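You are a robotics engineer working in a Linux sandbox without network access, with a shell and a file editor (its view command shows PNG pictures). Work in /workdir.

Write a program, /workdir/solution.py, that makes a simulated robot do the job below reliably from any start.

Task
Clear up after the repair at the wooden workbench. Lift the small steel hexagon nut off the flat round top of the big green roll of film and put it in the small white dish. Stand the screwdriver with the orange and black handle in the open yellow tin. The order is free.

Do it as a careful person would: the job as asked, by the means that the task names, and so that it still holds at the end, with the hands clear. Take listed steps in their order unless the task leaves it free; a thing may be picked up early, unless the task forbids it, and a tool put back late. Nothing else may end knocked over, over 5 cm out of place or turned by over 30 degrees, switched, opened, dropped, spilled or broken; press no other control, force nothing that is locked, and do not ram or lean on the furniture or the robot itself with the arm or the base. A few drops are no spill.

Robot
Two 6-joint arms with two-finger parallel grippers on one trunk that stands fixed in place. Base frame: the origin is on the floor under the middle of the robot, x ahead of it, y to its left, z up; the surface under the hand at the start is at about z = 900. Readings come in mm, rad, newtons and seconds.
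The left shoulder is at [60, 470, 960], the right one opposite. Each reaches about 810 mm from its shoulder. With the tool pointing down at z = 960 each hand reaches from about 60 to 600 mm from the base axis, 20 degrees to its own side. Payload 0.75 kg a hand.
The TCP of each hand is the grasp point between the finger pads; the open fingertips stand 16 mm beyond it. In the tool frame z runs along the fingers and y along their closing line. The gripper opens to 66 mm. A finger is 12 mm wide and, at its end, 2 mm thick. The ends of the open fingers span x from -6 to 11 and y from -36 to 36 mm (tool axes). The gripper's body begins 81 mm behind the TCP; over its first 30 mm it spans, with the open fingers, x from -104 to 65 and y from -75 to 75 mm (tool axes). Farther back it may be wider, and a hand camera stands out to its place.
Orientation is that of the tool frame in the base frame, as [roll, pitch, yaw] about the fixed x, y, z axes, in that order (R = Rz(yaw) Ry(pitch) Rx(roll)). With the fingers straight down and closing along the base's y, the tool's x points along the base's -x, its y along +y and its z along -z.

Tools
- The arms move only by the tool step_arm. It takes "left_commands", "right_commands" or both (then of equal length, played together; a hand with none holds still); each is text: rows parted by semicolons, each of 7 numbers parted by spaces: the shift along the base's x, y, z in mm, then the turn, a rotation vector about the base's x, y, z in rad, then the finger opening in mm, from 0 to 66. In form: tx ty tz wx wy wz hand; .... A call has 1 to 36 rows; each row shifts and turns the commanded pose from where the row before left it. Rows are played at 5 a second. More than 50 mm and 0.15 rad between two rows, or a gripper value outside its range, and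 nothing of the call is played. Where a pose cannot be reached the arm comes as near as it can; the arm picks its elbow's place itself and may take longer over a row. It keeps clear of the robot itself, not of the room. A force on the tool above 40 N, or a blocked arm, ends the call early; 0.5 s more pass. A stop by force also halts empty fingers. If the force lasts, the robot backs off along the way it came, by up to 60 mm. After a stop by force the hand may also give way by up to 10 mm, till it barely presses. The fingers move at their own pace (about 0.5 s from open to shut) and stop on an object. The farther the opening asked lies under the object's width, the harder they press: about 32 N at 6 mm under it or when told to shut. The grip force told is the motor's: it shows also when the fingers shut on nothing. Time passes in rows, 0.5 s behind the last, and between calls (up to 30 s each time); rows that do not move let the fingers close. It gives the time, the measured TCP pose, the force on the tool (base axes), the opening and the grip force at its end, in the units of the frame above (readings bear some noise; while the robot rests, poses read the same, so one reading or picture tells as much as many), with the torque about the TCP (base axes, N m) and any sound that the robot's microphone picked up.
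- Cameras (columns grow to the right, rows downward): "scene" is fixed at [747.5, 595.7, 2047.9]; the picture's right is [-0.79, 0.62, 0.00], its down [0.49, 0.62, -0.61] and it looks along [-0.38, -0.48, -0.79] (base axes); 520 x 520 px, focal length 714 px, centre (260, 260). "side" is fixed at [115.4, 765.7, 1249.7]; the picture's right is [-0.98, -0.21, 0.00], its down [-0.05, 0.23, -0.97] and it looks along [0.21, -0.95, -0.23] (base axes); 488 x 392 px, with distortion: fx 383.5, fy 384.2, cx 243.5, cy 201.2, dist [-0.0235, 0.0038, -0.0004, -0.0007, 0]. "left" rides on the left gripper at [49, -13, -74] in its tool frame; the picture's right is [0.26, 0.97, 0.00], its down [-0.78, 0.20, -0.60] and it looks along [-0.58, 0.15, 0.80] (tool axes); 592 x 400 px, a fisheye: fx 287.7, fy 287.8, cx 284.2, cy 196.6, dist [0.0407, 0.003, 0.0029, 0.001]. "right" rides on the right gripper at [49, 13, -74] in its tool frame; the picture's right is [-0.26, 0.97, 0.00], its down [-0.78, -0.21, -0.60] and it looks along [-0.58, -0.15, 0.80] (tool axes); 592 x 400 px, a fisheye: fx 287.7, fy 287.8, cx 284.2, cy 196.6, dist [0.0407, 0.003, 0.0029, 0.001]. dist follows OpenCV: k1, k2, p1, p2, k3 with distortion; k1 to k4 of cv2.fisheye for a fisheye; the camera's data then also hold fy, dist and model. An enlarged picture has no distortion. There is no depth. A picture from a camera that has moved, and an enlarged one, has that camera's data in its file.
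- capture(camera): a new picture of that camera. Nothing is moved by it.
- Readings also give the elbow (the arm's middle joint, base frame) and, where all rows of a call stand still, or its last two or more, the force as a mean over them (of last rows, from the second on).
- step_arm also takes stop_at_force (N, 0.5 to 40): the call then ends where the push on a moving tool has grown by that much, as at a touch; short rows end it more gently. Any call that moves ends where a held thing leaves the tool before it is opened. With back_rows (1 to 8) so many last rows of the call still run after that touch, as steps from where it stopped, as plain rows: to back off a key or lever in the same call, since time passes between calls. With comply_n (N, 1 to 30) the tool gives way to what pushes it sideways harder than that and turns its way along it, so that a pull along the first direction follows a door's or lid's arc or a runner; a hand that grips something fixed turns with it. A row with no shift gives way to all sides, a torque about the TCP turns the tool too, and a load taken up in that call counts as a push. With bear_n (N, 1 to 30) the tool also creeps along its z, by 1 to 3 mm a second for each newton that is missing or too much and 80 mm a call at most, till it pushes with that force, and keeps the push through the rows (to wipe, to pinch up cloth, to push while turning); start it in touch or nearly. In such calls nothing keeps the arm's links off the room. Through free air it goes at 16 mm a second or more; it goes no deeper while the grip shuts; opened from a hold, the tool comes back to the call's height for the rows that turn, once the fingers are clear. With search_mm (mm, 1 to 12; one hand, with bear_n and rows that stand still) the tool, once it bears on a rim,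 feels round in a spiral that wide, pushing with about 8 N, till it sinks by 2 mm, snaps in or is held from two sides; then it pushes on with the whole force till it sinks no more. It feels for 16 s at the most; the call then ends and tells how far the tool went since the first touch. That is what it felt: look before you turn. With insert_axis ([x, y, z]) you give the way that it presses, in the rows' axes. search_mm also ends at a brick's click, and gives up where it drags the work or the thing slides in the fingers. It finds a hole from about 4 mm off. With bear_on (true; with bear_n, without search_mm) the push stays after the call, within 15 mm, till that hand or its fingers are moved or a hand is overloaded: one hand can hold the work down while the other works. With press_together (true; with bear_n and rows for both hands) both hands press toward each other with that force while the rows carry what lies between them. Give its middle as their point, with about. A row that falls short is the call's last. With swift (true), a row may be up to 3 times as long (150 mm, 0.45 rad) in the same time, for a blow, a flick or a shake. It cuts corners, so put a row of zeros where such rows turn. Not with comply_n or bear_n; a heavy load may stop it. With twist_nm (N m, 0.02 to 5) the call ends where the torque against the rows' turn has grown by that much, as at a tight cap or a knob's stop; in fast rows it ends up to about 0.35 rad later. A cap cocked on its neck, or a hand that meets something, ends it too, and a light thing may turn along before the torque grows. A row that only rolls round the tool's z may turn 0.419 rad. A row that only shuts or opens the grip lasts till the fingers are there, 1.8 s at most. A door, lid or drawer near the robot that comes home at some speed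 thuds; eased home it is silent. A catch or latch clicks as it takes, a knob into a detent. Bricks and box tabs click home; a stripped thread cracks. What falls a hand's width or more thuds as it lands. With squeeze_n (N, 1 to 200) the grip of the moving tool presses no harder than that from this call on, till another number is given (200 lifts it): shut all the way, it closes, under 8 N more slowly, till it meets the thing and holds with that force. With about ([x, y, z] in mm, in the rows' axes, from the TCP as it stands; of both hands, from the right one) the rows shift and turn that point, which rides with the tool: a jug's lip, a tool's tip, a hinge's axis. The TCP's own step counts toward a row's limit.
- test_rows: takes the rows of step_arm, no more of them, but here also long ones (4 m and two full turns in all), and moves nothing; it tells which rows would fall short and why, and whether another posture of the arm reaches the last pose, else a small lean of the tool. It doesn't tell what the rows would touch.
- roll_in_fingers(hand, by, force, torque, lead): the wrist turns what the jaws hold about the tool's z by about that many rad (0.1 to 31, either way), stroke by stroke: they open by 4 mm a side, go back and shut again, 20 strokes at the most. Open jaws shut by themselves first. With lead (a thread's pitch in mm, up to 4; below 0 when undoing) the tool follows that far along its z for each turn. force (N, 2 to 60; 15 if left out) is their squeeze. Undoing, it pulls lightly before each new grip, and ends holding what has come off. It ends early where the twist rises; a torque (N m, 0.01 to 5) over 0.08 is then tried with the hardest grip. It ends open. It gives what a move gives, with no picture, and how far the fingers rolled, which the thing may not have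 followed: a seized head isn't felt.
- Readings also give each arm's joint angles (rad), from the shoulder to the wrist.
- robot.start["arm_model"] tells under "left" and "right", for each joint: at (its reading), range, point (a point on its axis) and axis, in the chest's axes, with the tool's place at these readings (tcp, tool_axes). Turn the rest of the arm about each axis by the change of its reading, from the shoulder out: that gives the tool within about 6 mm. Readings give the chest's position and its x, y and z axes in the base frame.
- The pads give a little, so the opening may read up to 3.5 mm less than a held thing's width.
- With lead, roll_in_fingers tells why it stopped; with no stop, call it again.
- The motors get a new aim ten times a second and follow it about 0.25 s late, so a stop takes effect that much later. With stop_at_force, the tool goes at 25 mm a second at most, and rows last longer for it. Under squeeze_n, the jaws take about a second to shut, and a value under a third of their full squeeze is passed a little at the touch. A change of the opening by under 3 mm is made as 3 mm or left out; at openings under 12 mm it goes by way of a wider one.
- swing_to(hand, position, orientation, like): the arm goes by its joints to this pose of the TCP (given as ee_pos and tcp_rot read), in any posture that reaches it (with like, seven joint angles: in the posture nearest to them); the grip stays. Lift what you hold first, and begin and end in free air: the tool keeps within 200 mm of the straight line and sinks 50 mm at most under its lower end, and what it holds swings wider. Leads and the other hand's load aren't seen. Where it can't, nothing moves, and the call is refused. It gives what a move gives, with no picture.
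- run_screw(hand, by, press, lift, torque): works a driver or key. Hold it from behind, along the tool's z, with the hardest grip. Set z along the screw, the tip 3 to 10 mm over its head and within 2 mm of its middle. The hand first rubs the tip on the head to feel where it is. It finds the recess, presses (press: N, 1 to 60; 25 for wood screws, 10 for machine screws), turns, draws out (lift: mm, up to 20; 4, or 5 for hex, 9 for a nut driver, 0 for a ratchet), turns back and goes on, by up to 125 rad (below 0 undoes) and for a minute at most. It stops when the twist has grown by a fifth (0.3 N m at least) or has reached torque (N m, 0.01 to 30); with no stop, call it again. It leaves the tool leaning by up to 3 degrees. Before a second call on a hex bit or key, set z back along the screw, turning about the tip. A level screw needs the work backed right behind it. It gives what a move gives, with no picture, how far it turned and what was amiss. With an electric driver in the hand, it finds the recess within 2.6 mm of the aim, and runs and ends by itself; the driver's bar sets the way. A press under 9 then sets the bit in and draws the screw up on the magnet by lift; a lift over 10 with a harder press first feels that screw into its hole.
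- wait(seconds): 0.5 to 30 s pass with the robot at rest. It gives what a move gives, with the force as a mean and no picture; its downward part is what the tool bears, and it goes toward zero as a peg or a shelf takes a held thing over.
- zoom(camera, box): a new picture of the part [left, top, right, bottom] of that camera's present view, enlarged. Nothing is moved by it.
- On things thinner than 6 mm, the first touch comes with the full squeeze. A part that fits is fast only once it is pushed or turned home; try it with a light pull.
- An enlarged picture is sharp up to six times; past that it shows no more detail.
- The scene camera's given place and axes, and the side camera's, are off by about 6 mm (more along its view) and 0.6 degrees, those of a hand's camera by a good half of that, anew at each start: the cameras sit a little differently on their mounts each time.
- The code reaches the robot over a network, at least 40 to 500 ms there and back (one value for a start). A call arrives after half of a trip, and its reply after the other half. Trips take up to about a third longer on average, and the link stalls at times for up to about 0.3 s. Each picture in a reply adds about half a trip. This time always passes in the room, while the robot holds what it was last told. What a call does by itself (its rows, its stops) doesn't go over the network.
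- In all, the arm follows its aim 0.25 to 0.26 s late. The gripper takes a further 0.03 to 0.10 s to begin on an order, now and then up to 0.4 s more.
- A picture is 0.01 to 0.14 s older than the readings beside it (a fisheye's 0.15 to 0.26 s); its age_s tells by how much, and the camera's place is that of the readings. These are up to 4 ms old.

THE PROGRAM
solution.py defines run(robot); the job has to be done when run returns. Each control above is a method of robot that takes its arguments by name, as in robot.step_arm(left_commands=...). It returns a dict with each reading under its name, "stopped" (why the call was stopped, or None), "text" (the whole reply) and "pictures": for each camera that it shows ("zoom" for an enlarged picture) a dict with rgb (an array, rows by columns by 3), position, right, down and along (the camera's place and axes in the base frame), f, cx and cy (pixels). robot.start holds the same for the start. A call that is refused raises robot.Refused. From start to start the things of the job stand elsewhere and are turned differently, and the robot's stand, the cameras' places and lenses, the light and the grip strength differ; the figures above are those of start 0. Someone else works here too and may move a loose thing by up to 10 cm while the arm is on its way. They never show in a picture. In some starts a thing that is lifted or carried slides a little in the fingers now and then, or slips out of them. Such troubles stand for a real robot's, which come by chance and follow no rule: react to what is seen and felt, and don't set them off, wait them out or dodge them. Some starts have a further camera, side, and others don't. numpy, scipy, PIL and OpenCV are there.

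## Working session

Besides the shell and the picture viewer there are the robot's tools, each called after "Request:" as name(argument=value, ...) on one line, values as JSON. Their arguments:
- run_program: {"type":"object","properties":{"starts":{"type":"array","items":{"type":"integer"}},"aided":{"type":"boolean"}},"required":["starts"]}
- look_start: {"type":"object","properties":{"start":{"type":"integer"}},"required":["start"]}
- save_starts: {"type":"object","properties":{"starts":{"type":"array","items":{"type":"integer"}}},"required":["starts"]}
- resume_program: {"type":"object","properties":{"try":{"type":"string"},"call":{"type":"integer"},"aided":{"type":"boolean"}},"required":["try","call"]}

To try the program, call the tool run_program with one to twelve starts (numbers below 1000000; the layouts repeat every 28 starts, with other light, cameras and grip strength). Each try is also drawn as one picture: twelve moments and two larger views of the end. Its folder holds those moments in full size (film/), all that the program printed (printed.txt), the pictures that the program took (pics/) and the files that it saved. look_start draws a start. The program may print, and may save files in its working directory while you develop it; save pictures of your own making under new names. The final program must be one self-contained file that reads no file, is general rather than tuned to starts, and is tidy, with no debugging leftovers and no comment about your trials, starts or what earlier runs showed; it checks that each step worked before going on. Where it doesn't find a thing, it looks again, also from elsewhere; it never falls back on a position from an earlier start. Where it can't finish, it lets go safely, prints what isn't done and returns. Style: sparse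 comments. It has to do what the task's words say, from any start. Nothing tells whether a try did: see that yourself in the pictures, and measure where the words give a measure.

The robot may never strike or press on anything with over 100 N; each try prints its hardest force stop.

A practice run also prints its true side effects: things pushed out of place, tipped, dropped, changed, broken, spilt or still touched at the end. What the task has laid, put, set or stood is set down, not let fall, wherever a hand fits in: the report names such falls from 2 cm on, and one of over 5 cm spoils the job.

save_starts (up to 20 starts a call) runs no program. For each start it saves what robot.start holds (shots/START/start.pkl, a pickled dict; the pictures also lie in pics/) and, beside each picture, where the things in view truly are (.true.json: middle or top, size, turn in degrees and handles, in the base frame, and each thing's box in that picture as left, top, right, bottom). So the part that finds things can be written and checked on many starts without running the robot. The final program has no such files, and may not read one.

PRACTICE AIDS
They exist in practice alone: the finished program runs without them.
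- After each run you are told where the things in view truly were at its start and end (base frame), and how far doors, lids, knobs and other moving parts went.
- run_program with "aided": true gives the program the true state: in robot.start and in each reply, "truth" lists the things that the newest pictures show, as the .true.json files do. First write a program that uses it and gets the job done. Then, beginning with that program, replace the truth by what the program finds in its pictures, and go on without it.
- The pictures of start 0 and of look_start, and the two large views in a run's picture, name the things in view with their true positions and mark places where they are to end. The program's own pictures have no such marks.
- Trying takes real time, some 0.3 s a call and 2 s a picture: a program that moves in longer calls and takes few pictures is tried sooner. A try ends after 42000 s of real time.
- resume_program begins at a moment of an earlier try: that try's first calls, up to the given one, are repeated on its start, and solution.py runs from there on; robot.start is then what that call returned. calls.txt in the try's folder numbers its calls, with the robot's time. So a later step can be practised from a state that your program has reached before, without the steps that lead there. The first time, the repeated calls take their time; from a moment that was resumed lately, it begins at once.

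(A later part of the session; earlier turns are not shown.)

```bash
cd /workdir && sed -n 480,940p solution.py
```

```text
        score[live] *= (share + 0.3) / 1.3 * (share >= least)
    return score


def search(view, shape, poses, spread=None):
    """The best fit that can be reached from one of these poses, or None."""
    score = colour_match(view, shape, poses, shape.patches)
    best, merit = None, 0
    for _ in range(4):
        if not score.any():
            break
        pose = poses.pick(np.argmax(score))
        score[(norm(poses.pos - pose.pos) < 20) & (norm(poses.rot[..., 2] - pose.rot[:, 2]) < 0.25)] = 0
        found = fit(view, shape, pose, spread)
        match = colour_match(view, shape, found.pose.pick(None), shape.patches)[0]
        if found.support * match > merit:
            best, merit = found, found.support * match
    return best


def resting_poses(view, shape, near, reach):
    """Poses on the bench at which the shape's first patch would fall on its colour."""
    line = np.arange(-reach, reach + 1, 5.0 if reach < 200 else 7.0)
    spots = combinations(near[0] + line, near[1] + line, [shape.level])
    colour, points, _ = shape.patches[0]
    middles = shape.rests @ points.mean(0)
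    spots = spots[(spots[:, 0] > 180) & (view.shows(colour, spots + middles[0, 2] * Z) > 0.5)]
    places = (spots[:, None] - middles * [1, 1, 0]).reshape(-1, 3)
    return Pose(places, np.tile(shape.rests, (len(spots), 1, 1)))


def match_nut(view, near, reach, ground, possible=None):
    """Looks for the nut's hexagon and bore within reach of near, with the ground's colour round it."""
    step = 0.5
    line = np.arange(-reach - 16, reach + 16 + step / 2, step)
    spots = combinations(near[0] + line, near[1] + line, [near[2]]).reshape(len(line), len(line), 3)
    pixels = view.project(spots + NUT.height * Z)
    flat = np.log(sample(view.rgb, pixels) + 20)
    dx, dy = np.gradient(cv2.GaussianBlur(flat, (0, 0), 0.8), step, axis=(0, 1))
    power = np.sum(dx * dx + dy * dy, 2) + 0.04 ** 2
    free = cv2.erode(sample(view.free, pixels), np.ones((5, 5)))
    fields = [(f.sum(2) / power * free).astype(np.float32) for f in (dx * dx - dy * dy, 2 * dx * dy)]
    points, tangents = (np.vstack([piece[k] for piece in NUT.face(Z, 12)]) for k in (1, 2))
    ring = (np.abs(np.hypot(*np.indices((65, 65)) - 32) - 28) < 4).astype(np.float32)
    shown, right = (cv2.filter2D(view.shows(colour, spots), -1, ring) for colour in (None, ground))
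    allowed = (right > 0.5 * shown) & (norm(spots - near) < reach) & (possible(spots) if possible else True)
    best, merit = None, 0
    for rot in about(Z, round_angles(8) / 6):
        cells = tuple(np.round((points @ rot.T)[:, :2] / step + 20).astype(int).T)
        score = 0
        for field, wave in zip(fields, (np.cos, np.sin)):
            stencil = np.zeros((41, 41), np.float32)
            np.add.at(stencil, cells, -wave(2 * bearing(tangents @ rot.T)) / len(points))
            score = score + cv2.filter2D(field, -1, stencil, borderType=cv2.BORDER_CONSTANT) * allowed
        if score.max() > merit:
            best, merit = Pose(spots.reshape(-1, 3)[np.argmax(score)], rot), score.max()
    return best, merit


# ---------------------------------------------------------------- arms

UPPER_ARM, FOREARM, HAND, CRANK = 305.94, 300.0, 199.7, np.arctan2(60, 300)
LOWEST = np.array([-1.7, -1.3, 0.42, -3.02, 0.2, -3.02])
HIGHEST = np.array([1.7, 1.2, 3.0, 3.02, 2.18, 3.02])
SPARE = np.array([0, 0, 0.15, 0, 0.1, 0])
PARKED = np.array([0, -0.34, 1.58, 0, 1.9, 0])
SAG = np.array([0, 0.007, 0.008, 0, 0.002, 0])
PLAY = np.array([0, 0.028, 0, 0, 0, 0])
WIDE = 66.0
BODY = np.vstack([block((-23, 23), (-75, 75), (-97, -73)), block((-34, 32), (-33, 33), (-170, -73)),
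                  block((-107, -60), (-23, 23), (-132, -88))])
LENS = block((-5, 16), (-12, 12), (-18, 2))
LINK_RADIUS = 40.0

# pose: in the tool frame. seen: whether the last look confirmed it. source: the plan by which it was taken.
Load = namedtuple("Load", "shape pose width seen source")


class Arm:
    """One arm. Poses given to it are true ones: offsets is how far its joints stand from their readings."""

    def __init__(self, robot, side):
        self.robot, self.side = robot, side
        self.shoulder = np.array([60, 470 if side == "left" else -470, 960.0])
        self.read(robot.start)
        self.aim, self.rising, self.in_step = self.joints, 0.0, False
        self.opening, self.load, self.refuge = WIDE, None, None
        self.offsets, self.looked_from = np.zeros(6), self.joints
        self.mount, self.mount_support = self.tool.inverse() @ camera_pose(robot.start["pictures"][side]), 0.5

    def read(self, reply):
        self.reply = reply
        rot = Rotation.from_euler("xyz", reply[self.side + "_tcp_rot"]).as_matrix()
        self.joints = self.solve(Pose(np.array(reply[self.side + "_ee_pos"], float), rot))
        self.width = reply[self.side + "_gripper_width"]

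    @property
    def tool(self):
        return self.pose_at(self.joints)

    @property
    def camera(self):
        return self.tool @ self.mount

    def pose_at(self, q):
        return self.chain(q + self.offsets)[2]

    def joints_for(self, pose):
        return self.solve(pose) - self.offsets

    def chain(self, q):
        waist = about(Z, q[..., 0])
        elbow = self.shoulder + UPPER_ARM * (waist @ about(Y, q[..., 1] + CRANK))[..., 2]
        fore = waist @ about(Y, q[..., 1] + q[..., 2])
        wrist = elbow + FOREARM * fore[..., 2]
        rot = fore @ about(Z, q[..., 3]) @ about(Y, q[..., 4]) @ about(Z, q[..., 5])
        return elbow, wrist, Pose(wrist + HAND * rot[..., 2], rot)

    def solve(self, pose):
        wrist = pose.pos - HAND * pose.rot[..., 2] - self.shoulder
        stretch = (norm(wrist) ** 2 - UPPER_ARM ** 2 - FOREARM ** 2) / (2 * UPPER_ARM * FOREARM)
        bend = np.arccos(np.clip(stretch, -1, 0.985))
        lean = np.arctan2(norm(wrist[..., :2]), wrist[..., 2]) \
            - np.arctan2(FOREARM * np.sin(bend), UPPER_ARM + FOREARM * np.cos(bend))
        m = about(Y, -lean - bend) @ about(Z, -bearing(wrist)) @ pose.rot
        return np.stack([bearing(wrist), lean - CRANK, bend + CRANK, np.arctan2(m[..., 1, 2], m[..., 0, 2]),
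                         np.arccos(np.clip(m[..., 2, 2], -1, 1)), np.arctan2(m[..., 2, 1], -m[..., 2, 0])], -1)

    def hand(self, opening):
        return np.vstack([Fingers(opening).sections().reshape(-1, 3), BODY, self.mount.pos + LENS])

    def carried(self):
        """Points along a held screwdriver, else just the TCP, in the tool frame."""
        if self.load and self.load.shape is DRIVER:
            return self.load.pose.place(np.linspace(-100 * Z, 100 * Z, 9))
        return ORIGIN[None]

    def parts(self, q, opening):
        """Points of the arm in these postures, their radii and the clearance that each should have."""
        elbow, wrist, tool = self.chain(q + self.offsets)
        hand = self.hand(opening)
        links = [a + share * (b - a) for a, b in ((elbow, self.shoulder), (wrist, elbow))
                 for share in (0, 0.2, 0.4, 0.6)]
        points = np.concatenate([tool.place(hand), np.stack(links, 1)], 1)
        wanted = np.minimum(1 + 0.28 * (16 - hand[:, 2]), 25)
        return points, np.r_[np.zeros(len(hand)), np.full(8, LINK_RADIUS)], np.r_[wanted, np.full(8, 25)]

    def send(self, rows):
        for first in range(0, len(rows), 36):
            text = ";".join(" ".join(f"{v:.5f}" for v in (*row, self.opening)) for row in rows[first:first + 36])
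            reply = self.robot.step_arm(**{self.side + "_commands": text})
            self.read(reply)
            if reply["stopped"]:
                self.aim, self.rising, self.in_step = self.joints, 0.0, False
                raise Trouble(f"the {self.side} arm was stopped: {reply['stopped']}")

    def get_in_step(self):
        """Makes the pose at which the arm stands its commanded one, since rows count from that."""
        names = "_ee_pos", "_tcp_rot", "_joint angles"
        position, orientation, like = (list(self.reply[self.side + name]) for name in names)
        self.in_step = True
        with suppress(self.robot.Refused):
            self.read(self.robot.swing_to(hand=self.side, position=position, orientation=orientation, like=like))
            self.aim, self.rising = self.joints, 0.0

    def rows(self, aims):
        return self.chain(aims[1:])[2].minus(self.chain(aims[:-1])[2])

    def steer(self, aims, pace):
        rows, steps = self.rows(aims), np.abs(np.diff(aims, axis=0))
        effort = np.max([norm(rows[:, :3]) / pace, norm(rows[:, 3:]) / 0.1, steps.max(1) / 0.08], 0)
        done = np.r_[0, np.cumsum(effort + 1e-9)]
        marks = np.linspace(0, done[-1], int(done[-1]) + 2)
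        self.aim = aims[-1]
        self.send([*self.rows(np.stack([np.interp(marks, done, joint) for joint in aims.T], 1)), np.zeros(6)])

    def follow(self, path, pace):
        """Leads the joints along path. Friction holds the shoulder back wherever it turns round."""
        rising = [self.rising]
        for change in np.diff(path[:, 1]):
            rising.append(np.clip(rising[-1] - change / 0.02, 0, 1))
        lags = SAG + np.outer(rising, PLAY)
        fading = ramp(np.r_[0, np.cumsum(norm(np.diff(path, axis=0)))], 1.0, 0.3)
        self.rising = rising[-1]
        self.steer(path - lags - np.outer(fading, path[0] - self.aim - lags[0]), pace)

    def move(self, goal, within=np.inf, pace=12.0):
        """Goes straight to goal, takes up what the soft joints have left and tells whether it got there."""
        line = self.tool.nudged(np.outer(np.linspace(0, 1, 40), goal.minus(self.tool)))
        path = self.joints_for(line)
        path = np.clip(path, np.minimum(LOWEST - SPARE, path[0]), np.maximum(HIGHEST, path[0]))
        if norm(self.pose_at(path).pos - line.pos).max() > 15 or np.abs(np.diff(path, axis=0)).max() > 0.3:
            raise Trouble(f"the {self.side} arm can't go straight there")
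        self.follow(path, pace)
        lag = self.joints - self.aim
        for nudges_left in (4, 3, 2, 1, 0):
            if norm(self.tool.pos - goal.pos) < within:
                return True
            eased = self.joints - lag
            self.steer(np.stack([self.aim, self.aim + path[-1] - self.joints if nudges_left else eased]), pace)
        return False

    def grip(self, opening):
        self.opening = opening
        self.send(np.zeros((2, 6)))

    def look(self):
        """A view from the hand's camera; the empty fingers show where exactly that camera sits."""
        view = View(self.robot.capture(camera=self.side)["pictures"][self.side], self.mount)
        fingers = Fingers(self.width)
        if self.width > 50 and not self.load and self.mount_support < 0.95:
            found = fit(view, fingers, Pose(ORIGIN, np.eye(3)), reach=9)
            if found.support > self.mount_support:
                view.pose = self.mount = found.pose.inverse() @ self.mount
                self.mount_support = found.support
        for finger in fingers.sections():
            for k in range(len(finger) - 1):
                view.hide(finger[k:k + 2].reshape(-1, 3))
        return view

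    def hide_in(self, view):
        elbow, wrist, tool = self.chain(self.joints + self.offsets)
        ball = LINK_RADIUS * np.vstack([np.eye(3), -np.eye(3)])
        view.hide(tool.place(self.hand(self.width)))
        for a, b in ((self.shoulder, elbow), (elbow, wrist), (wrist, tool.place(-120 * Z))):
            view.hide(np.vstack([a + ball, b + ball]))

    def slopes(self, q):
        return self.pose_at(q + 1e-5 * np.eye(6)).minus(self.pose_at(q)).T / 1e-5

    def error_slopes(self):
        return lever(-self.tool.pos) @ self.slopes(self.joints)

    def first_doubt(self):
        """The offsets turn the hand by some degrees but shift it little."""
        shifts = self.slopes(np.array([0, 0.3, 1.0, 0, 1.8, 0]))[:3] / 7
        return np.linalg.inv(np.eye(6) / 0.08 ** 2 + shifts.T @ shifts)

    def new_doubt(self):
        moved, self.looked_from = min(norm(self.joints - self.looked_from), 1), self.joints
        return scatter([1, 1, 1, 1.5, 1.5, 1.5]) * (0.001 + 0.003 * moved) ** 2

    def correct(self, change):
        self.offsets = self.offsets + change


class SceneCamera:
    load = None

    def __init__(self, robot):
        self.robot, self.camera = robot, camera_pose(robot.start["pictures"]["scene"])

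    def look(self):
        return View(self.robot.capture(camera="scene")["pictures"]["scene"], self.camera)

    def error_slopes(self):
        return lever(-self.camera.pos)

    def first_doubt(self):
        return scatter([8, 8, 15, 0.012, 0.012, 0.012])

    def new_doubt(self):
        return scatter([0.5, 0.5, 0.5, 0, 0, 0])

    def correct(self, change):
        self.camera = self.camera.nudged(change)


# ---------------------------------------------------------------- the map

THINGS = ROLL, TIN, DISH, DRIVER
CELLS = combinations(np.arange(150, 850, 10), np.arange(-550, 550, 10), [BENCH]).reshape(70, 110, 3)


class Map:
    """Where things stand: a Kalman filter over their poses and the errors of the three cameras' poses."""

    def __init__(self, robot):
        self.robot = robot
        self.arms, self.scene = (Arm(robot, "left"), Arm(robot, "right")), SceneCamera(robot)
        self.eyes = (*self.arms, self.scene)
        self.slots = {key: slice(6 * k, 6 * k + 6) for k, key in enumerate((*self.eyes, *THINGS, NUT))}
        self.doubt = np.zeros((6 * len(self.slots), 6 * len(self.slots)))
        self.at, self.placed, self.views = {}, {}, {}
        self.wood, self.watched = np.zeros((2, *CELLS.shape[:2]))
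        for eye in self.eyes:
            self.loosen(eye, eye.first_doubt())

    def loosen(self, key, doubt):
        self.doubt[self.slots[key], self.slots[key]] += doubt

    def put(self, shape, pose):
        self.at[shape] = pose
        self.placed.pop(shape, None)
        self.doubt[self.slots[shape]] = self.doubt[:, self.slots[shape]] = 0
        self.loosen(shape, scatter([50, 50, *shape.spread[2:]]))

    def refresh(self, eye):
        view, slopes = self.views[eye], eye.error_slopes()
        view.pose, view.doubt = eye.camera, slopes @ self.doubt[self.slots[eye], self.slots[eye]] @ slopes.T

    def observe(self, eye, shape, found, may_have_moved=True):
        slopes = np.zeros((6, len(self.doubt)))
        slopes[:, self.slots[shape]] = np.eye(6)
        slopes[:, self.slots[eye]] = -lever(found.pose.pos) @ eye.error_slopes()
        sight = found.pose.pos - eye.camera.pos
        floor = scatter([0.002 * norm(sight)] * 3 + [1.5 / shape.size] * 3)
        floor[:3, :3] += np.outer(sight, sight) * (0.4 / shape.size) ** 2

        def softness():
            return np.linalg.inv(np.eye(6) + found.weight @ (slopes @ self.doubt @ slopes.T + floor))

        if shape in self.at:
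            self.loosen(shape, scatter([0.7, 0.7, 0, 0, 0, 0.02]))
            miss = found.pose.minus(self.at[shape])
        if shape not in self.at or miss @ softness() @ found.weight @ miss > 20:
            if not may_have_moved:
                return
            self.put(shape, found.start)
        gain = self.doubt @ slopes.T @ softness()
        relative, total = eye.camera.inverse() @ found.pose, np.zeros(len(self.doubt))
        for _ in range(3):
            miss = (eye.camera @ relative).minus(self.at[shape]) + slopes @ total
            change = gain @ (found.weight @ miss + found.pull) - total
            total += change
            for other in self.eyes:
                other.correct(change[self.slots[other]])
            self.at = {thing: pose.nudged(change[self.slots[thing]]) for thing, pose in self.at.items()}
        self.doubt -= gain @ found.weight @ slopes @ self.doubt
        self.doubt = (self.doubt + self.doubt.T) / 2
        self.refresh(eye)

    def holder(self):
        return next((arm for arm in self.arms if arm.load), None)

    def held(self, shape):
        return any(arm.load and arm.load.shape is shape for arm in self.arms)

    def locate(self, view, shape, wanted):
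        """Fits the thing where it was; if it should show there and doesn't, looks round about."""
        known = self.at.get(shape)
        found = known and fit(view, shape, known)
        if not found or found.support < 0.75 and (wanted or found.seen > 0.5):
            near, reach = (known.pos, 160) if known and not wanted else ((500, 0), 480)
            other = search(view, shape, resting_poses(view, shape, near, reach))
            if other and sureness(other) > 0.62 and (not found or other.support > found.support + 0.05):
                return other
        return found if found and found.support > (0.4 if wanted else 0.6) and found.seen > 0.15 else None

    def hidden_from(self, eye, shape):
        return fit(self.views[eye], shape, self.at[shape]).seen < 0.2

    def hold_in_view(self, arm, view):
        """Measures how the screwdriver lies in the fingers and leaves it out of the view."""
        last, tip = arm.load.pose, DRIVER.half * Z
        starts = [last.shifted(slide * last.rot[:, 2]) for slide in (0, -12, 12, -24, 24)]
        starts += [Pose(ORIGIN, about(Y, swing)) @ last for swing in (-0.3, 0.3, -0.6, 0.6)]
        fits = [fit(view, DRIVER, start, [5, 2, 5, 0.1, 0.2, 0.1], reach=8) for start in starts]
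        found = max(fits, key=lambda f: f.support - min(0.003 * norm(f.pose.place(tip) - last.place(tip)), 0.2))
        seen = found.support > 0.3
        arm.load = arm.load._replace(pose=found.pose if seen else last, seen=seen)
        for a, b, radius in ((-104, -30, 17), (-30, 2, 15), (0, 102, 4)):
            view.hide(arm.load.pose.place(np.vstack([circle(radius, z, 12) for z in (a, b)])))

    def sight(self, eye, target=None):
        """Takes a picture, brings the map up to date and tells whether the target was seen."""
        self.views[eye] = view = eye.look()
        if eye.load and eye.load.shape is DRIVER:
            self.hold_in_view(eye, view)
        self.loosen(eye, eye.new_doubt())
        self.refresh(eye)
        for arm in self.arms if eye is self.scene else ():
            arm.hide_in(view)
        found = None
        for shape in sorted(THINGS, key=lambda thing: thing is target):
            if not self.held(shape) and (shape is target or shape not in self.placed):
                found = self.locate(view, shape, shape is target)
                if found:
                    self.observe(eye, shape, found, shape is target or sureness(found) > 0.62)
        self.note_wood(view)
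        return target in THINGS and bool(found) and not self.held(target)

    def screened(self, points, eye):
        """Whether one of the round things stands between these points and the eye."""
        hidden = np.zeros((points - eye).shape[:-1], bool)
        for shape in {ROLL, TIN, DISH} & set(self.at):
            hidden |= shape.hidden(self.at[shape].local(points), self.at[shape].local(eye))
        return hidden

    def note_wood(self, view):
        """Each picture votes on where the bench is bare; the nearer, the more it counts."""
        eye = view.pose.pos
        inner, outer = (CELLS[:, :, None] + circle(radius, 0, 12) for radius in (7, 18))
        clear = (unit(eye - CELLS)[..., 2] > 0.5) & (view.shows(None, outer).min(2) > 0.99)
        votes = (clear & ~self.screened(outer, eye).any(2)) * (view.picture["f"] / norm(eye - CELLS)) ** 2
        self.wood += votes * view.shows("wood", inner).min(2)
        self.watched += votes

    def vacant(self, points):
        return self.gap(points * [1, 1, 0] + (BENCH + 15) * Z) > 8

    def clutter(self, patches):
        """A cost for putting something down on each of these patches; endless where it's surely not bare wood."""
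        share = cv2.erode(self.wood / (self.watched + 1e-9), np.ones((3, 3)))
        cells = np.clip(np.round((patches - CELLS[0, 0])[..., :2] / 10).astype(int), 0, np.array(share.shape) - 1)
        least = np.min(share[cells[..., 0], cells[..., 1]] * self.vacant(patches), -1)
        return np.where(least < 0.3, np.inf, 10 * ramp(least, 0.85, 0.3))

    def sight_nut(self, arm, near, reach, ground=None, possible=None):
        view = self.views[arm]
        pose, merit = match_nut(view, near, reach, ground, possible)
        if merit < (0.5 if ground == "wood" else 0.4):
            return False
        if NUT in self.at and norm(self.at[NUT].pos - pose.pos) > 15:
            del self.at[NUT]
        if NUT in self.at:
            sixths = np.round(self.at[NUT].minus(pose)[5] / (np.pi / 3))
            pose = Pose(pose.pos, about(Z, sixths * np.pi / 3) @ pose.rot)
        found = fit(view, NUT, pose, reach=1.5)
        if found.support > 0.5:
            self.observe(arm, NUT, found)
        return found.support > 0.5

    def gap(self, points, ignored=None):
        things = {**self.at, **self.placed}
        gaps = [shape.gap(pose.local(points)) for shape, pose in things.items() if shape not in (NUT, ignored)]
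        return np.min([points[..., 2] - BENCH, *gaps], 0)


# ---------------------------------------------------------------- the bench

LOOKOUTS = combinations([400, 600], [-280, -80, 120, 300], [BENCH])

Plan = namedtuple("Plan", "cost arm goal way opening")
NO_PLAN = Plan(np.inf, None, None, None, None)


def cheapest(plans):
    return min(plans, key=lambda plan: plan.cost, default=NO_PLAN)


def downward(azimuth, pitch):
    return about(Z, azimuth) @ about(Y, np.pi - pitch)


class Bench(Map):
    """The moving and the looking that go by the map."""
    active = None

    def room(self, arm, q, opening):
        """The least share that any part of the arm has of the clearance that it should have."""
        points, radii, wanted = arm.parts(q, opening)
        return np.min((self.gap(points) - radii) / wanted, 1)

    def choose(self, arm, goals, ways, cost, opening, also=()):
        """The best of these goals, each to be come at from its way off."""
        stations = [arm.joints_for(goals.shifted(by)) for by in (0, ways / 4, ways, ways / 2, *also)]
        margins = np.min([np.minimum(q - LOWEST, HIGHEST - q) for q in stations], 0)
        torn = np.ptp(stations, axis=0).max(1) > 1.5
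        cost = cost + ramp(margins, 0.45, 0) ** 2 @ [1, 1, 4, 2, 1.5, 2] + 0.15 * norm(stations[2] - arm.joints)
        cost[(margins.min(1) < 0.05) | torn] = np.inf
```

```bash
cd /workdir && sed -n 940,1402p solution.py
```

```text
        cost[(margins.min(1) < 0.05) | torn] = np.inf
        best = NO_PLAN
        for some in np.array_split(np.argsort(cost), len(cost) // 60 + 1):
            if not len(some) or cost[some[0]] >= best.cost:
                break
            room = np.min([self.room(arm, q[some], opening) for q in stations], 0)
            total = np.where(room < 0.25, np.inf, cost[some] + 5 * ramp(room, 1, 0) + 20 * ramp(room, 0.5, 0))
            k = some[np.argmin(total)]
            best = cheapest([best, Plan(total.min(), arm, goals.pick(k), ways[k], opening)])
        return best

    def swing(self, arm, q):
        """Goes to that posture by the joints, in as low an arc as clears everything."""
        if np.any(q < LOWEST) or np.any(q > HIGHEST):
            raise Trouble(f"the {arm.side} arm doesn't reach there")
        if not arm.in_step:
            arm.get_in_step()
        share = np.linspace(0, 1, 60)
        direct = arm.joints + np.outer(share, q - arm.joints)
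        run = np.r_[0, np.cumsum(norm(np.diff(arm.pose_at(direct).pos, axis=0)))]
        best, most = None, -np.inf
        for arc in (0, 0.06, 0.12, 0.2, 0.3, 0.45, 0.6):
            path = direct - arc * np.outer(np.sin(np.pi * share) ** 0.6, np.eye(6)[1])
            points, radii, _ = arm.parts(path, max(arm.width, arm.opening))
            carried = arm.pose_at(path).place(arm.carried())
            gap = np.minimum(np.min(self.gap(points) - radii, 1), self.gap(carried).min(1) - 10)
            needed = np.minimum(40, np.minimum(gap[0] + 0.3 * run, gap[-1] + 0.3 * (run[-1] - run)) - 8)
            if np.min(gap - needed) > most:
                best, most = path, np.min(gap - needed)
            if most >= 0:
                break
        if most < -20:
            raise Trouble(f"the {arm.side} arm has no free way")
        arm.follow(best, 22.0 if arm.load else 32.0)

    def withdraw(self, arm):
        if arm.refuge:
            refuge, arm.refuge = arm.refuge, None
            arm.move(refuge, pace=15.0)

    def park(self, arm):
        self.withdraw(arm)
        if norm(arm.joints - PARKED) > 0.15:
            self.swing(arm, PARKED)

    def travel(self, arm, goal):
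        for other in self.arms:
            if other is not arm:
                self.park(other)
        self.withdraw(arm)
        self.active = arm
        self.swing(arm, arm.joints_for(goal))

    def plan_look(self, arm, spot):
        azimuth, pitch, back = combinations(round_angles(24), np.radians(np.arange(-45, 50, 7.5)), [120, 170, 220]).T
        rot = downward(azimuth, pitch)
        goals = Pose(spot + 20 * rot[..., 0] - back[:, None] * rot[..., 2], rot)
        eyes = (goals @ arm.mount).pos
        slant, hidden = 1 - unit(eyes - spot)[:, 2], self.screened(spot + circle(25, 0, 8), eyes[:, None]).mean(1)
        cost = np.where(goals.pos[:, 2] < BENCH + 185, np.inf, 6 * slant + 12 * hidden + np.abs(back - 170) / 100)
        overhang = np.maximum(BENCH + 185 - goals.place(arm.carried())[..., 2].min(1), 0)
        goals, cost = goals.shifted(np.outer(overhang, Z)), cost + overhang / 50
        return self.choose(arm, goals, -10 * rot[..., 2], cost + 0.5 * (arm is not self.active), WIDE)

    def look_at(self, spot, shape):
        plan = cheapest(self.plan_look(arm, spot) for arm in self.arms if self.holder() in (arm, None))
        if np.isinf(plan.cost):
            return False
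        self.travel(plan.arm, plan.goal)
        return self.sight(plan.arm, shape) or shape is NUT and self.nut_shows(plan.arm)

    def nut_shows(self, arm):
        eye, ahead = arm.camera.pos, arm.camera.rot[:, 2]
        below = np.r_[(eye + ahead * (eye[2] - BENCH) / max(-ahead[2], 0.7))[:2], BENCH]
        return self.sight_nut(arm, self.top(ROLL), 96, "pale") or self.sight_nut(arm, below, 220, "wood", self.vacant)

    def find(self, shape, likely=()):
        """Looks from above where the thing was last known, then at likely spots, then all over the bench."""
        self.sight(self.scene, shape)
        first = [self.top(shape), *likely] if shape in self.at else list(likely)
        for spot in first + sorted(LOOKOUTS, key=lambda spot: norm(spot - first[0]) if first else 0):
            if self.look_at(spot, shape):
                if norm((self.top(shape) - spot)[:2]) < 110 or self.look_at(self.top(shape), shape):
                    return
        raise Lost(f"the {shape.name} isn't to be seen")

    def top(self, shape):
        return self.at[shape].pos + shape.height * Z

    def track(self, arm, shape):
        before = self.at[shape]
        self.sight(self.scene)
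        seen = self.sight(arm, shape) or shape is NUT and self.sight_nut(arm, self.at[NUT].pos, 15)
        if arm.load and not arm.load.seen:
            raise Trouble(f"the {arm.load.shape.name} doesn't show in the fingers")
        if not seen and not (arm.load and self.hidden_from(arm, shape)):
            if arm.load:
                self.find(shape)
            raise Trouble(f"the {shape.name} isn't where it was")
        change = self.at[shape].minus(before)
        if norm(change[:3]) > 30 or norm(change[3:]) > 0.55:
            raise Trouble(f"the {shape.name} has been moved")

    def close_in(self, shape, plan, stages, within):
        """Comes to the plan's goal by stages, looking at the thing again before each."""
        arm, grip = plan.arm, self.at[shape].inverse() @ plan.goal
        self.travel(arm, plan.goal.shifted(plan.way))
        arrived = True
        for stage in stages:
            self.track(arm, shape)
            goal = self.at[shape] @ grip
            if self.room(arm, arm.joints_for(goal.pick(None)), arm.width)[0] < 0.1:
                raise Trouble(f"there is no longer room at the {shape.name}")
            arm.refuge = goal.shifted(plan.way)
            if stage == 0 and norm(goal.pos - arm.tool.pos) < (1.5 * within if arrived else 6):
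                return
            arrived = arm.move(goal.shifted(stage * plan.way), within * (1 + 10 * stage))


# ---------------------------------------------------------------- the job

PAD = 3.4
TIPS = combinations([-1.4, 8.1], [0], [16])
LEAN = np.radians(20)
DETOUR, AWKWARD = 6.0, 18.0
WORK_AREA = combinations(range(330, 620, 25), range(-290, 200, 25), [BENCH])


def lowered(rot, point, to, lowest, level):
    """Tool poses that bring point over to, with the lowest of the given points on that level."""
    pos = to - rot @ point
    pos[:, 2] = level - np.min(rot[:, 2] @ lowest.T, 1)
    return Pose(pos, rot)


def driver_grips(places, pitches, rolls=(0,), skews=(0,), flips=(0,)):
    """Tool poses in the screwdriver's frame, and their costs; angles in degrees."""
    place, pitch, roll, skew, flip = combinations(places, *map(np.radians, (pitches, rolls, skews, flips))).T
    rot = about(Z, roll) @ about(Y, np.pi / 2 - pitch) @ about(Z, skew + flip)
    pos = np.outer(place, Z) - PAD * rot[..., 0] - (6 + 18 * np.abs(roll) * (place < 0))[:, None] * rot[..., 2]
    return Pose(pos, rot), np.abs(place + 58) / 30 + 2 * (pitch - 0.15) ** 2 + 12 * roll ** 2 + 8 * skew ** 2


def leaning(tin, side, lean, off, spin=0.0):
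    """Poses of the screwdriver with its tip on the tin's floor, off the middle away from the side it leans to."""
    rot = about(Z, side) @ about(Y, lean) @ about(Z, spin) @ about(X, np.pi)
    return Pose(tin.pos + TIN.floor * Z - off[:, None] * heading(side) - DRIVER.half * rot[..., 2], rot)


class Job(Bench):
    tin_home = None

    def check_hold(self, arm):
        if arm.load and arm.width < min(0.6 * arm.load.width, arm.load.width - 2):
            shape, pose = arm.load[:2]
            self.put(shape, shape.fallen(arm.tool @ pose))
            arm.load = None
            raise Trouble(f"the {shape.name} has slipped out")

    def seize(self, shape, plan, within, widths):
        if np.isinf(plan.cost):
            raise Trouble(f"no hand gets at the {shape.name}")
        arm = plan.arm
        self.withdraw(arm)
        arm.grip(plan.opening)
        self.close_in(shape, plan, [0.3, 0, 0, 0], within)
        arm.grip(0)
        if not widths[0] < arm.width < widths[1]:
            arm.grip(plan.opening)
            raise Trouble(f"the fingers have missed the {shape.name}")
        if shape is DRIVER:
            under = DRIVER.gap(self.at[DRIVER].local(CELLS)) < 25
            self.wood[under] = self.watched[under] = 1
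        held = shape.gripped(arm.tool.inverse() @ self.at.pop(shape))
        arm.load = Load(shape, held, arm.width, True, plan._replace(goal=arm.tool))
        return arm

    def take(self, shape, plan, within, widths):
        """Grips the thing and lifts it, straight up if the arm has room for that."""
        arm, up = self.seize(shape, plan, within, widths), norm(plan.way) * Z
        if self.choose(arm, arm.tool.shifted(0.1 * up).pick(None), 0.9 * up[None], 0, arm.width).cost < AWKWARD / 2:
            arm.refuge = arm.tool.shifted(up)
        self.withdraw(arm)
        self.check_hold(arm)
        return arm

    def release(self, arm, opening, into=None):
        self.check_hold(arm)
        shape, pose = arm.load[:2]
        if into is TIN:
            self.placed[shape] = arm.tool @ pose
        elif not into:
            self.put(shape, shape.fallen(arm.tool @ pose))
        arm.load = None
        arm.grip(opening)
        self.withdraw(arm)
        arm.grip(WIDE)

    def lay_down(self, arm):
        """Lays what the hand holds on bare wood, or else back where it lay."""
        self.sight(self.scene)
        load = arm.load
        plan = self.plan_nut_aside(arm) if load.shape is NUT else self.plan_driver_down(arm, load.pose, arm.width)
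        plan = plan if np.isfinite(plan.cost) else load.source
        lying = plan.goal @ load.pose
        self.travel(arm, plan.goal.shifted(plan.way))
        for stage in (0.3, 0):
            self.sight(arm)
            goal = lying @ arm.load.pose.inverse()
            arm.refuge = goal.shifted(plan.way)
            arm.move(goal.shifted(stage * plan.way), 2 + 10 * stage)
        arm.refuge = goal.shifted(-100 * goal.rot[:, 2])
        self.release(arm, min(arm.width + 26, WIDE))

    # ------------------------------------------------------------ the nut

    def plan_nut_grasp(self, arm):
        nut = self.at[NUT]
        flat, skew, pitch = combinations(round_angles(6), [-0.2, 0, 0.2], np.radians(np.arange(-45, 46, 5))).T
        rot = nut.rot @ downward(flat + skew, pitch)
        goals = lowered(rot, np.array([PAD, 0, 13]), nut.pos, TIPS, nut.pos[2] + 2)
        cost = 8 * skew ** 2 + 3 * pitch ** 2 + 3 * (1 - unit((goals @ arm.mount).pos - nut.pos)[:, 2])
        return self.choose(arm, goals, -80 * rot[..., 2], cost + 3 * (arm is not self.active), 40)

    def plan_nut_down(self, arm, centre, offsets):
        azimuth, pitch, k = combinations(round_angles(24), np.radians(np.arange(-40, 41, 8)), range(len(offsets))).T
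        rot, offset, nut = downward(azimuth, pitch), offsets[k.astype(int)], arm.load.pose
        corners = nut.place(np.vstack([circle(NUT.radius, z, 6) for z in (0, NUT.height)]))
        goals = lowered(rot, corners.mean(0), centre + offset, np.vstack([TIPS, corners]), centre[2] + 2)
        cost = norm(offset) / 15 + pitch ** 2 + 8 * (1 - (rot @ nut.rot)[:, 2, 2])
        return self.choose(arm, goals, -90 * rot[..., 2], cost, 28)

    def plan_nut_aside(self, arm):
        spots = WORK_AREA[self.clutter(WORK_AREA[:, None] + circle(25, 0, 8)) < 2]
        return cheapest(self.plan_nut_down(arm, spot, ORIGIN[None]) for spot in spots[::3])

    def clear_nut(self):
        """Takes the nut one round further and tells whether it is seen in the dish."""
        arm = self.holder()
        if not arm:
            self.find(DISH)
            if self.sight_nut(self.active, self.at[DISH].pos + DISH.floor * Z, 30):
                return True
            if ROLL not in self.at:
                self.find(ROLL)
            self.find(NUT, self.top(ROLL) - circle(45, 0, 4))
            arm = self.take(NUT, cheapest(self.plan_nut_grasp(arm) for arm in self.arms), 1.5, (4, 21))
        offsets = np.vstack([ORIGIN, circle(8, 0, 6), circle(15, 0, 8)])
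        plan = self.plan_nut_down(arm, self.at[DISH].pos + DISH.floor * Z, offsets)
        if np.isinf(plan.cost):
            self.lay_down(arm)
        else:
            self.close_in(DISH, plan, [0.5, 0.1, 0], 1.5)
            self.release(arm, arm.width + 12, DISH)
        return False

    # ------------------------------------------------------------ the tin, where it is in the way

    def plan_rim_grasp(self, by):
        side, quarter, pitch = combinations(round_angles(16), [-1, 1], np.radians(np.arange(-30, 31, 10))).T
        rot = downward(side + quarter * np.pi / 2, pitch)
        wall = self.at[TIN].pos + (TIN.radius - 1) * heading(side) + (TIN.height - 18) * Z
        goals = Pose(wall - rot @ [PAD, 0, 16], rot)
        ways = -70 * rot[..., 2]
        return cheapest(self.choose(arm, goals, ways, 6 * pitch ** 2, 28, [by, by + ways]) for arm in self.arms)

    def carry_tin(self, to):
        plan = self.plan_rim_grasp(to.pos - self.at[TIN].pos)
        arm = self.seize(TIN, plan, 2.5, (-1, 8))
        start, by = arm.tool, (to.pos - (arm.tool @ arm.load.pose).pos) * [1, 1, 0]
        try:
            for shift in (12 * Z, by + 12 * Z, by):
                arm.move(start.shifted(shift), 3)
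        finally:
            arm.refuge = arm.tool.shifted(plan.way)
            self.release(arm, plan.opening)

    def grasp_cost_with_tin_at(self, pose):
        real, self.at[TIN] = self.at[TIN], pose
        cost = self.plan_driver_grasp().cost
        self.at[TIN] = real
        return cost

    def set_tin_aside(self, cost):
        """Does so if that makes the screwdriver much easier to take than cost says, and tells whether it did."""
        home = self.at[TIN]
        free = [home.shifted(by) for by in circle(110, 0, 12) if self.clutter(home.pos + by + circle(44, 0, 12)) < 3]
        self.tin_home = home
        costs = [self.grasp_cost_with_tin_at(pose) + self.plan_rim_grasp(pose.pos - home.pos).cost / 3 for pose in free]
        if min(costs, default=np.inf) >= cost - 3:
            self.tin_home = None
            return False
        self.carry_tin(free[np.argmin(costs)])
        return True

    def put_tin_back(self):
        for _ in range(3):
            self.find(TIN)
            if norm(self.at[TIN].pos - self.tin_home.pos) < 15:
                self.tin_home = None
                return
            if self.gap(self.tin_home.place(circle(32, 15, 16)), TIN).min() < 10:
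                break
            self.carry_tin(self.tin_home)
        raise Trouble("the tin isn't back in its place")

    # ------------------------------------------------------------ the screwdriver

    def plan_standing(self, arm, held):
        side, lean, off, spin = combinations(round_angles(12), [LEAN], [20], round_angles(24)).T
        goals = leaning(self.at[TIN], side, lean, off, spin).shifted(4 * Z) @ held.inverse()
        ways = 20 * heading(side) + (TIN.height + 25) * Z
        return self.choose(arm, goals, ways, 4 * goals.rot[:, 2, 1] ** 2, WIDE, [-90 * goals.rot[..., 2]])

    def plan_grasp(self, arm, opening, *choices):
        grips, cost = driver_grips(*choices)
        goals = self.at[DRIVER] @ grips
        lowest = goals.place(Fingers(opening).sections()[:, 0].reshape(-1, 3))[..., 2].min(1)
        goals = goals.shifted(np.outer(np.clip(BENCH + 2 - lowest, 0, 4), Z))
        cost = cost + 2 * ramp(np.abs(unit((grips @ arm.mount).pos - grips.pos)[:, 2]), 0.85, 1)
        ways = (-100 * unit(grips.rot[..., 2] * [1, 1, share]) @ self.at[DRIVER].rot.T for share in (1, 0.4))
        return cheapest(self.choose(arm, goals, way, cost + 0.3 * k, opening) for k, way in enumerate(ways))

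    def plan_driver_grasp(self):
        """A grasp from which it goes straight into the tin, else any by which it can be laid nearer."""
        plans = []
        for arm in self.arms:
            for pitch in np.arange(-30, 41, 5):
                plan = self.plan_grasp(arm, 58, [-70, -58, -45], [pitch], np.arange(-16, 17, 4))
                if plan.cost < cheapest(plans).cost:
                    then = self.plan_standing(arm, plan.goal.inverse() @ self.at[DRIVER])
                    plans.append(plan._replace(cost=plan.cost + then.cost))
        for arm in self.arms if cheapest(plans).cost > DETOUR else ():
            for opening, places, most in ((58, [-80, -58, -38, -12], 16), (28, [20, 50], 24)):
                rolls, skews = np.arange(-most, most + 1, 4), np.arange(-30, 31, 15)
                plan = self.plan_grasp(arm, opening, places, np.arange(-55, 51, 5), rolls, skews, [0, 180])
                if plan.cost + DETOUR < cheapest(plans).cost:
                    then = self.plan_driver_down(arm, plan.goal.inverse() @ self.at[DRIVER], opening - 26)
                    plans.append(plan._replace(cost=plan.cost + DETOUR + then.cost / 3))
        return cheapest(plans)

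    def plan_driver_down(self, arm, held, width):
        """A place on bare wood where the screwdriver is easy to take for the tin."""
        tin = self.tin_home or self.at[TIN]
        spots, rests = WORK_AREA + (DRIVER.level + 2 - BENCH) * Z, DRIVER.rests[::2]
        lying = Pose(np.repeat(spots, len(rests), 0), np.tile(rests, (len(spots), 1, 1)))
        patch = lying.place(combinations([0], [-26, 0, 26], np.linspace(-110, 110, 10)))
        cost = np.where(norm(patch - tin.pos).min(1) > 65, self.clutter(patch), np.inf)
        lying, cost = lying.pick(np.isfinite(cost)), cost[np.isfinite(cost)]
        again = lying @ driver_grips([-58], [10])[0].pick(0)
        q = min(self.arms, key=lambda taker: norm(taker.shoulder - tin.pos)).joints_for(again)
        body = again.place(BODY)
        gap = np.minimum(self.gap(body, TIN), TIN.gap(tin.local(body))).min(1)
        cost += 8 * np.sum(ramp(np.minimum(q - LOWEST, HIGHEST - q), 0.6, 0) ** 2, 1) + 6 * ramp(gap, 50, 0)
        k, roll = combinations(np.argsort(cost)[:600], np.linspace(-0.4, 0.4, 5)).T
        goals = lying.pick(k.astype(int)) @ Pose(ORIGIN, about(Z, roll)) @ held.inverse()
        cost = cost[k.astype(int)] + 12 * goals.rot[:, 2, 1] ** 2
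        ways = np.tile(60 * Z, (len(cost), 1))
        return self.choose(arm, goals, ways, cost, min(width + 26, WIDE), [-100 * goals.rot[..., 2]])

    def face_tin(self, arm, hover):
        """Goes to a pose near hover from which the tin's rim shows past the fingers and the handle."""
        offsets = combinations(np.arange(-120, 121, 30), np.arange(-120, 121, 30), [10, 50])
        goals = Pose(hover.pos + offsets, np.tile(hover.rot, (len(offsets), 1, 1)))
        rim = (arm.tool @ goals.inverse() @ self.at[TIN]).place(circle(TIN.radius, TIN.height, 24))
        shown = self.views[arm].shows(None, rim).mean(1)
        plan = self.choose(arm, goals, 0 * offsets, norm(offsets) / 60 + 8 * ramp(shown, 0.6, 0), arm.width)
        self.travel(arm, plan.goal if np.isfinite(plan.cost) else hover)

    def standing(self, arm):
        """Whether the hand's last view shows the handle where it rests with the tip in the tin."""
        side, off = combinations(round_angles(60), [10, 20, 30, 38]).T
        found = search(self.views[arm], HANDLE, leaning(self.at[TIN], side, 0.255 + 0.008 * off, off))
        if not found or sureness(found) < 0.38:
            return False
        self.at.pop(DRIVER, None)
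        self.placed[DRIVER] = found.pose
        return True

    def stand_driver(self):
        """Takes the screwdriver one round further and tells whether it is seen standing in the tin."""
        arm = self.holder()
        if not arm:
            self.find(TIN)
            if self.standing(self.active):
                return True
            self.find(DRIVER)
            if self.tin_home and self.grasp_cost_with_tin_at(self.tin_home) < AWKWARD:
                self.put_tin_back()
                return False
            plan = self.plan_driver_grasp()
            if plan.cost > AWKWARD and not self.tin_home and self.set_tin_aside(plan.cost):
                return False
            arm = self.take(DRIVER, plan, 2.5, (1.5, 40))
        self.sight(arm)
        plan = self.plan_standing(arm, arm.load.pose)
        by_handle = arm.load.seen and arm.load.pose.rot[0, 2] < -0.6 and arm.load.pose.inverse().pos[2] < -25
        if self.tin_home or np.isinf(plan.cost) or not by_handle:
            self.lay_down(arm)
            return False
        self.face_tin(arm, plan.goal.shifted(plan.way))
        self.track(arm, TIN)
        plan = self.plan_standing(arm, arm.load.pose)
        if np.isinf(plan.cost):
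            raise Trouble("the hand doesn't get over the tin")
        standing = self.at[TIN].inverse() @ plan.goal @ arm.load.pose
        self.travel(arm, plan.goal.shifted(plan.way))
        for stage in (0.55, 0.12, 0):
            self.track(arm, TIN)
            goal = self.at[TIN] @ standing @ arm.load.pose.inverse()
            arm.refuge = goal.shifted(plan.way)
            arm.move(goal.shifted(stage * plan.way), 3.5 + 20 * stage)
        self.check_hold(arm)
        arm.refuge = goal.shifted(-90 * goal.rot[:, 2])
        self.release(arm, WIDE, TIN)
        self.sight(arm, TIN)
        return self.standing(arm)

    # ------------------------------------------------------------ the whole

    def recover(self):
        for arm in self.arms:
            with suppress(Trouble):
                self.check_hold(arm)
            self.withdraw(arm)
            if not arm.load and arm.opening < WIDE:
                arm.grip(WIDE)

    def clear_hands(self):
        if self.holder():
            self.lay_down(self.holder())
        if self.tin_home:
            self.put_tin_back()
        for arm in self.arms:
            self.park(arm)
        return True

    def attempt(self, step, rounds):
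        while rounds > 0:
            rounds -= 1
            try:
                self.recover()
                if step():
                    return True
            except (Trouble, self.robot.Refused) as why:
                print(f"Setback: {why}")
                rounds -= 5 * isinstance(why, Lost)
        return False


def run(robot):
    job = Job(robot)
    undone = {"the nut is in the dish": job.clear_nut, "the screwdriver stands in the tin": job.stand_driver}
    for what in 2 * list(undone):
        if what in undone:
            job.attempt(job.clear_hands, 4)
            if not job.holder() and job.attempt(undone[what], 12):
                print("Done:", what)
                del undone[what]
    if not job.attempt(job.clear_hands, 4):
        print("Not done: the hands are clear")
    for what in undone:
        print("Not done:", what)
```

View /workdir/runs/031_start207/film.png

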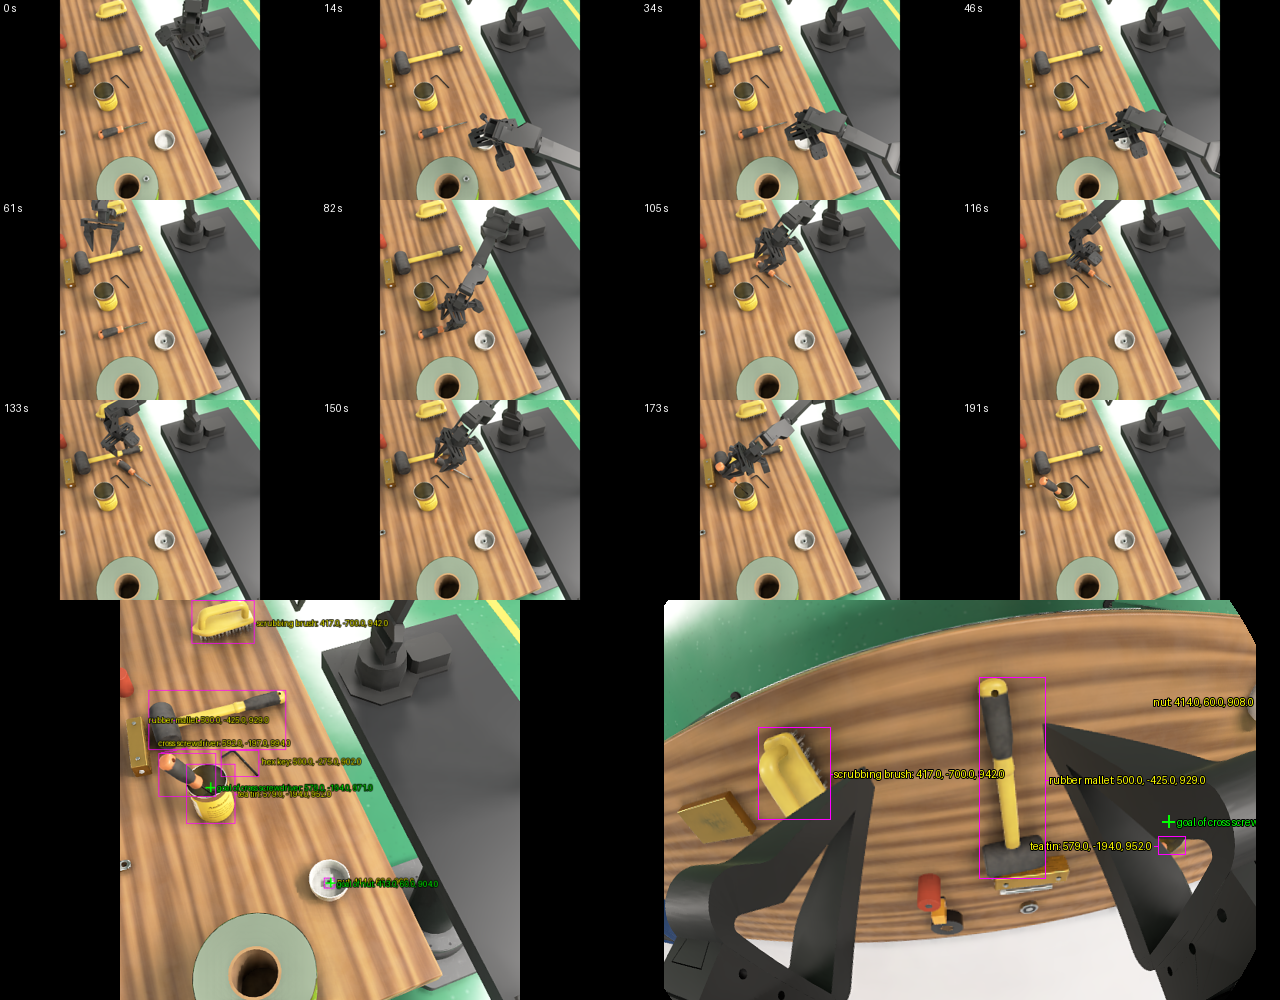

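View /workdir/runs/031_start210/film.png

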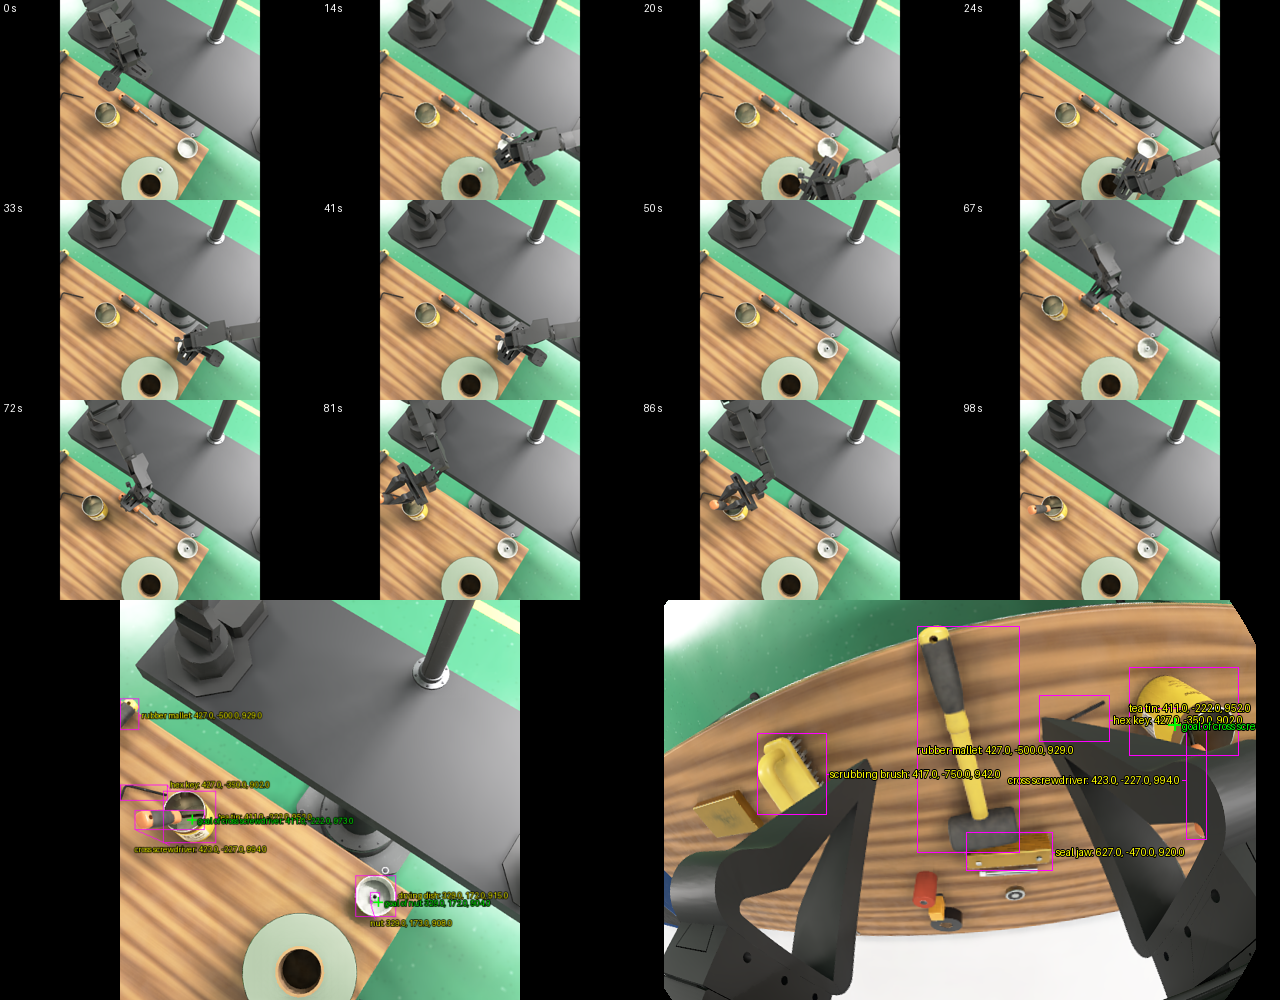

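```bash
cd /workdir && cmp solution.py dev/clean.py && echo "clean build" && ls runs/031_start207 runs/031_start207/film && for s in 207 209 210; do echo "== $s"; cat runs/031_start$s/printed.txt; grep -niE "thud|left the tool|sound|stopped" runs/031_start$s/calls.txt | cut -c1-240; done; head -5 runs/031_start210/calls.txt | cut -c1-240
```

```text
clean build
runs/031_start207:
calls.txt
film
film.png
pics
printed.txt
solution.py

runs/031_start207/film:
00_0s.png
01_14s.png
02_34s.png
03_46s.png
04_61s.png
05_82s.png
06_105s.png
07_116s.png
08_133s.png
09_150s.png
10_173s.png
11_191s.png
== 207
Done: the nut is in the dish
Setback: the right arm was stopped: stopped in row 8 (right hand): the held thing left the tool; the commanded pose is now the measured one
Setback: the right arm was stopped: stopped in row 9 (right hand): the held thing left the tool; the commanded pose is now the measured one
Done: the screwdriver stands in the tin
== 209
Done: the nut is in the dish
Setback: the right arm was stopped: stopped in row 8 (right hand): the held thing left the tool; the commanded pose is now the measured one
Done: the screwdriver stands in the tin
== 210
Done: the nut is in the dish
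Done: the screwdriver stands in the tin
1 0.8 s swing_to
2 3.5 s step_arm
3 4.3 s swing_to
4 7.8 s step_arm
5 7.9 s capture
```

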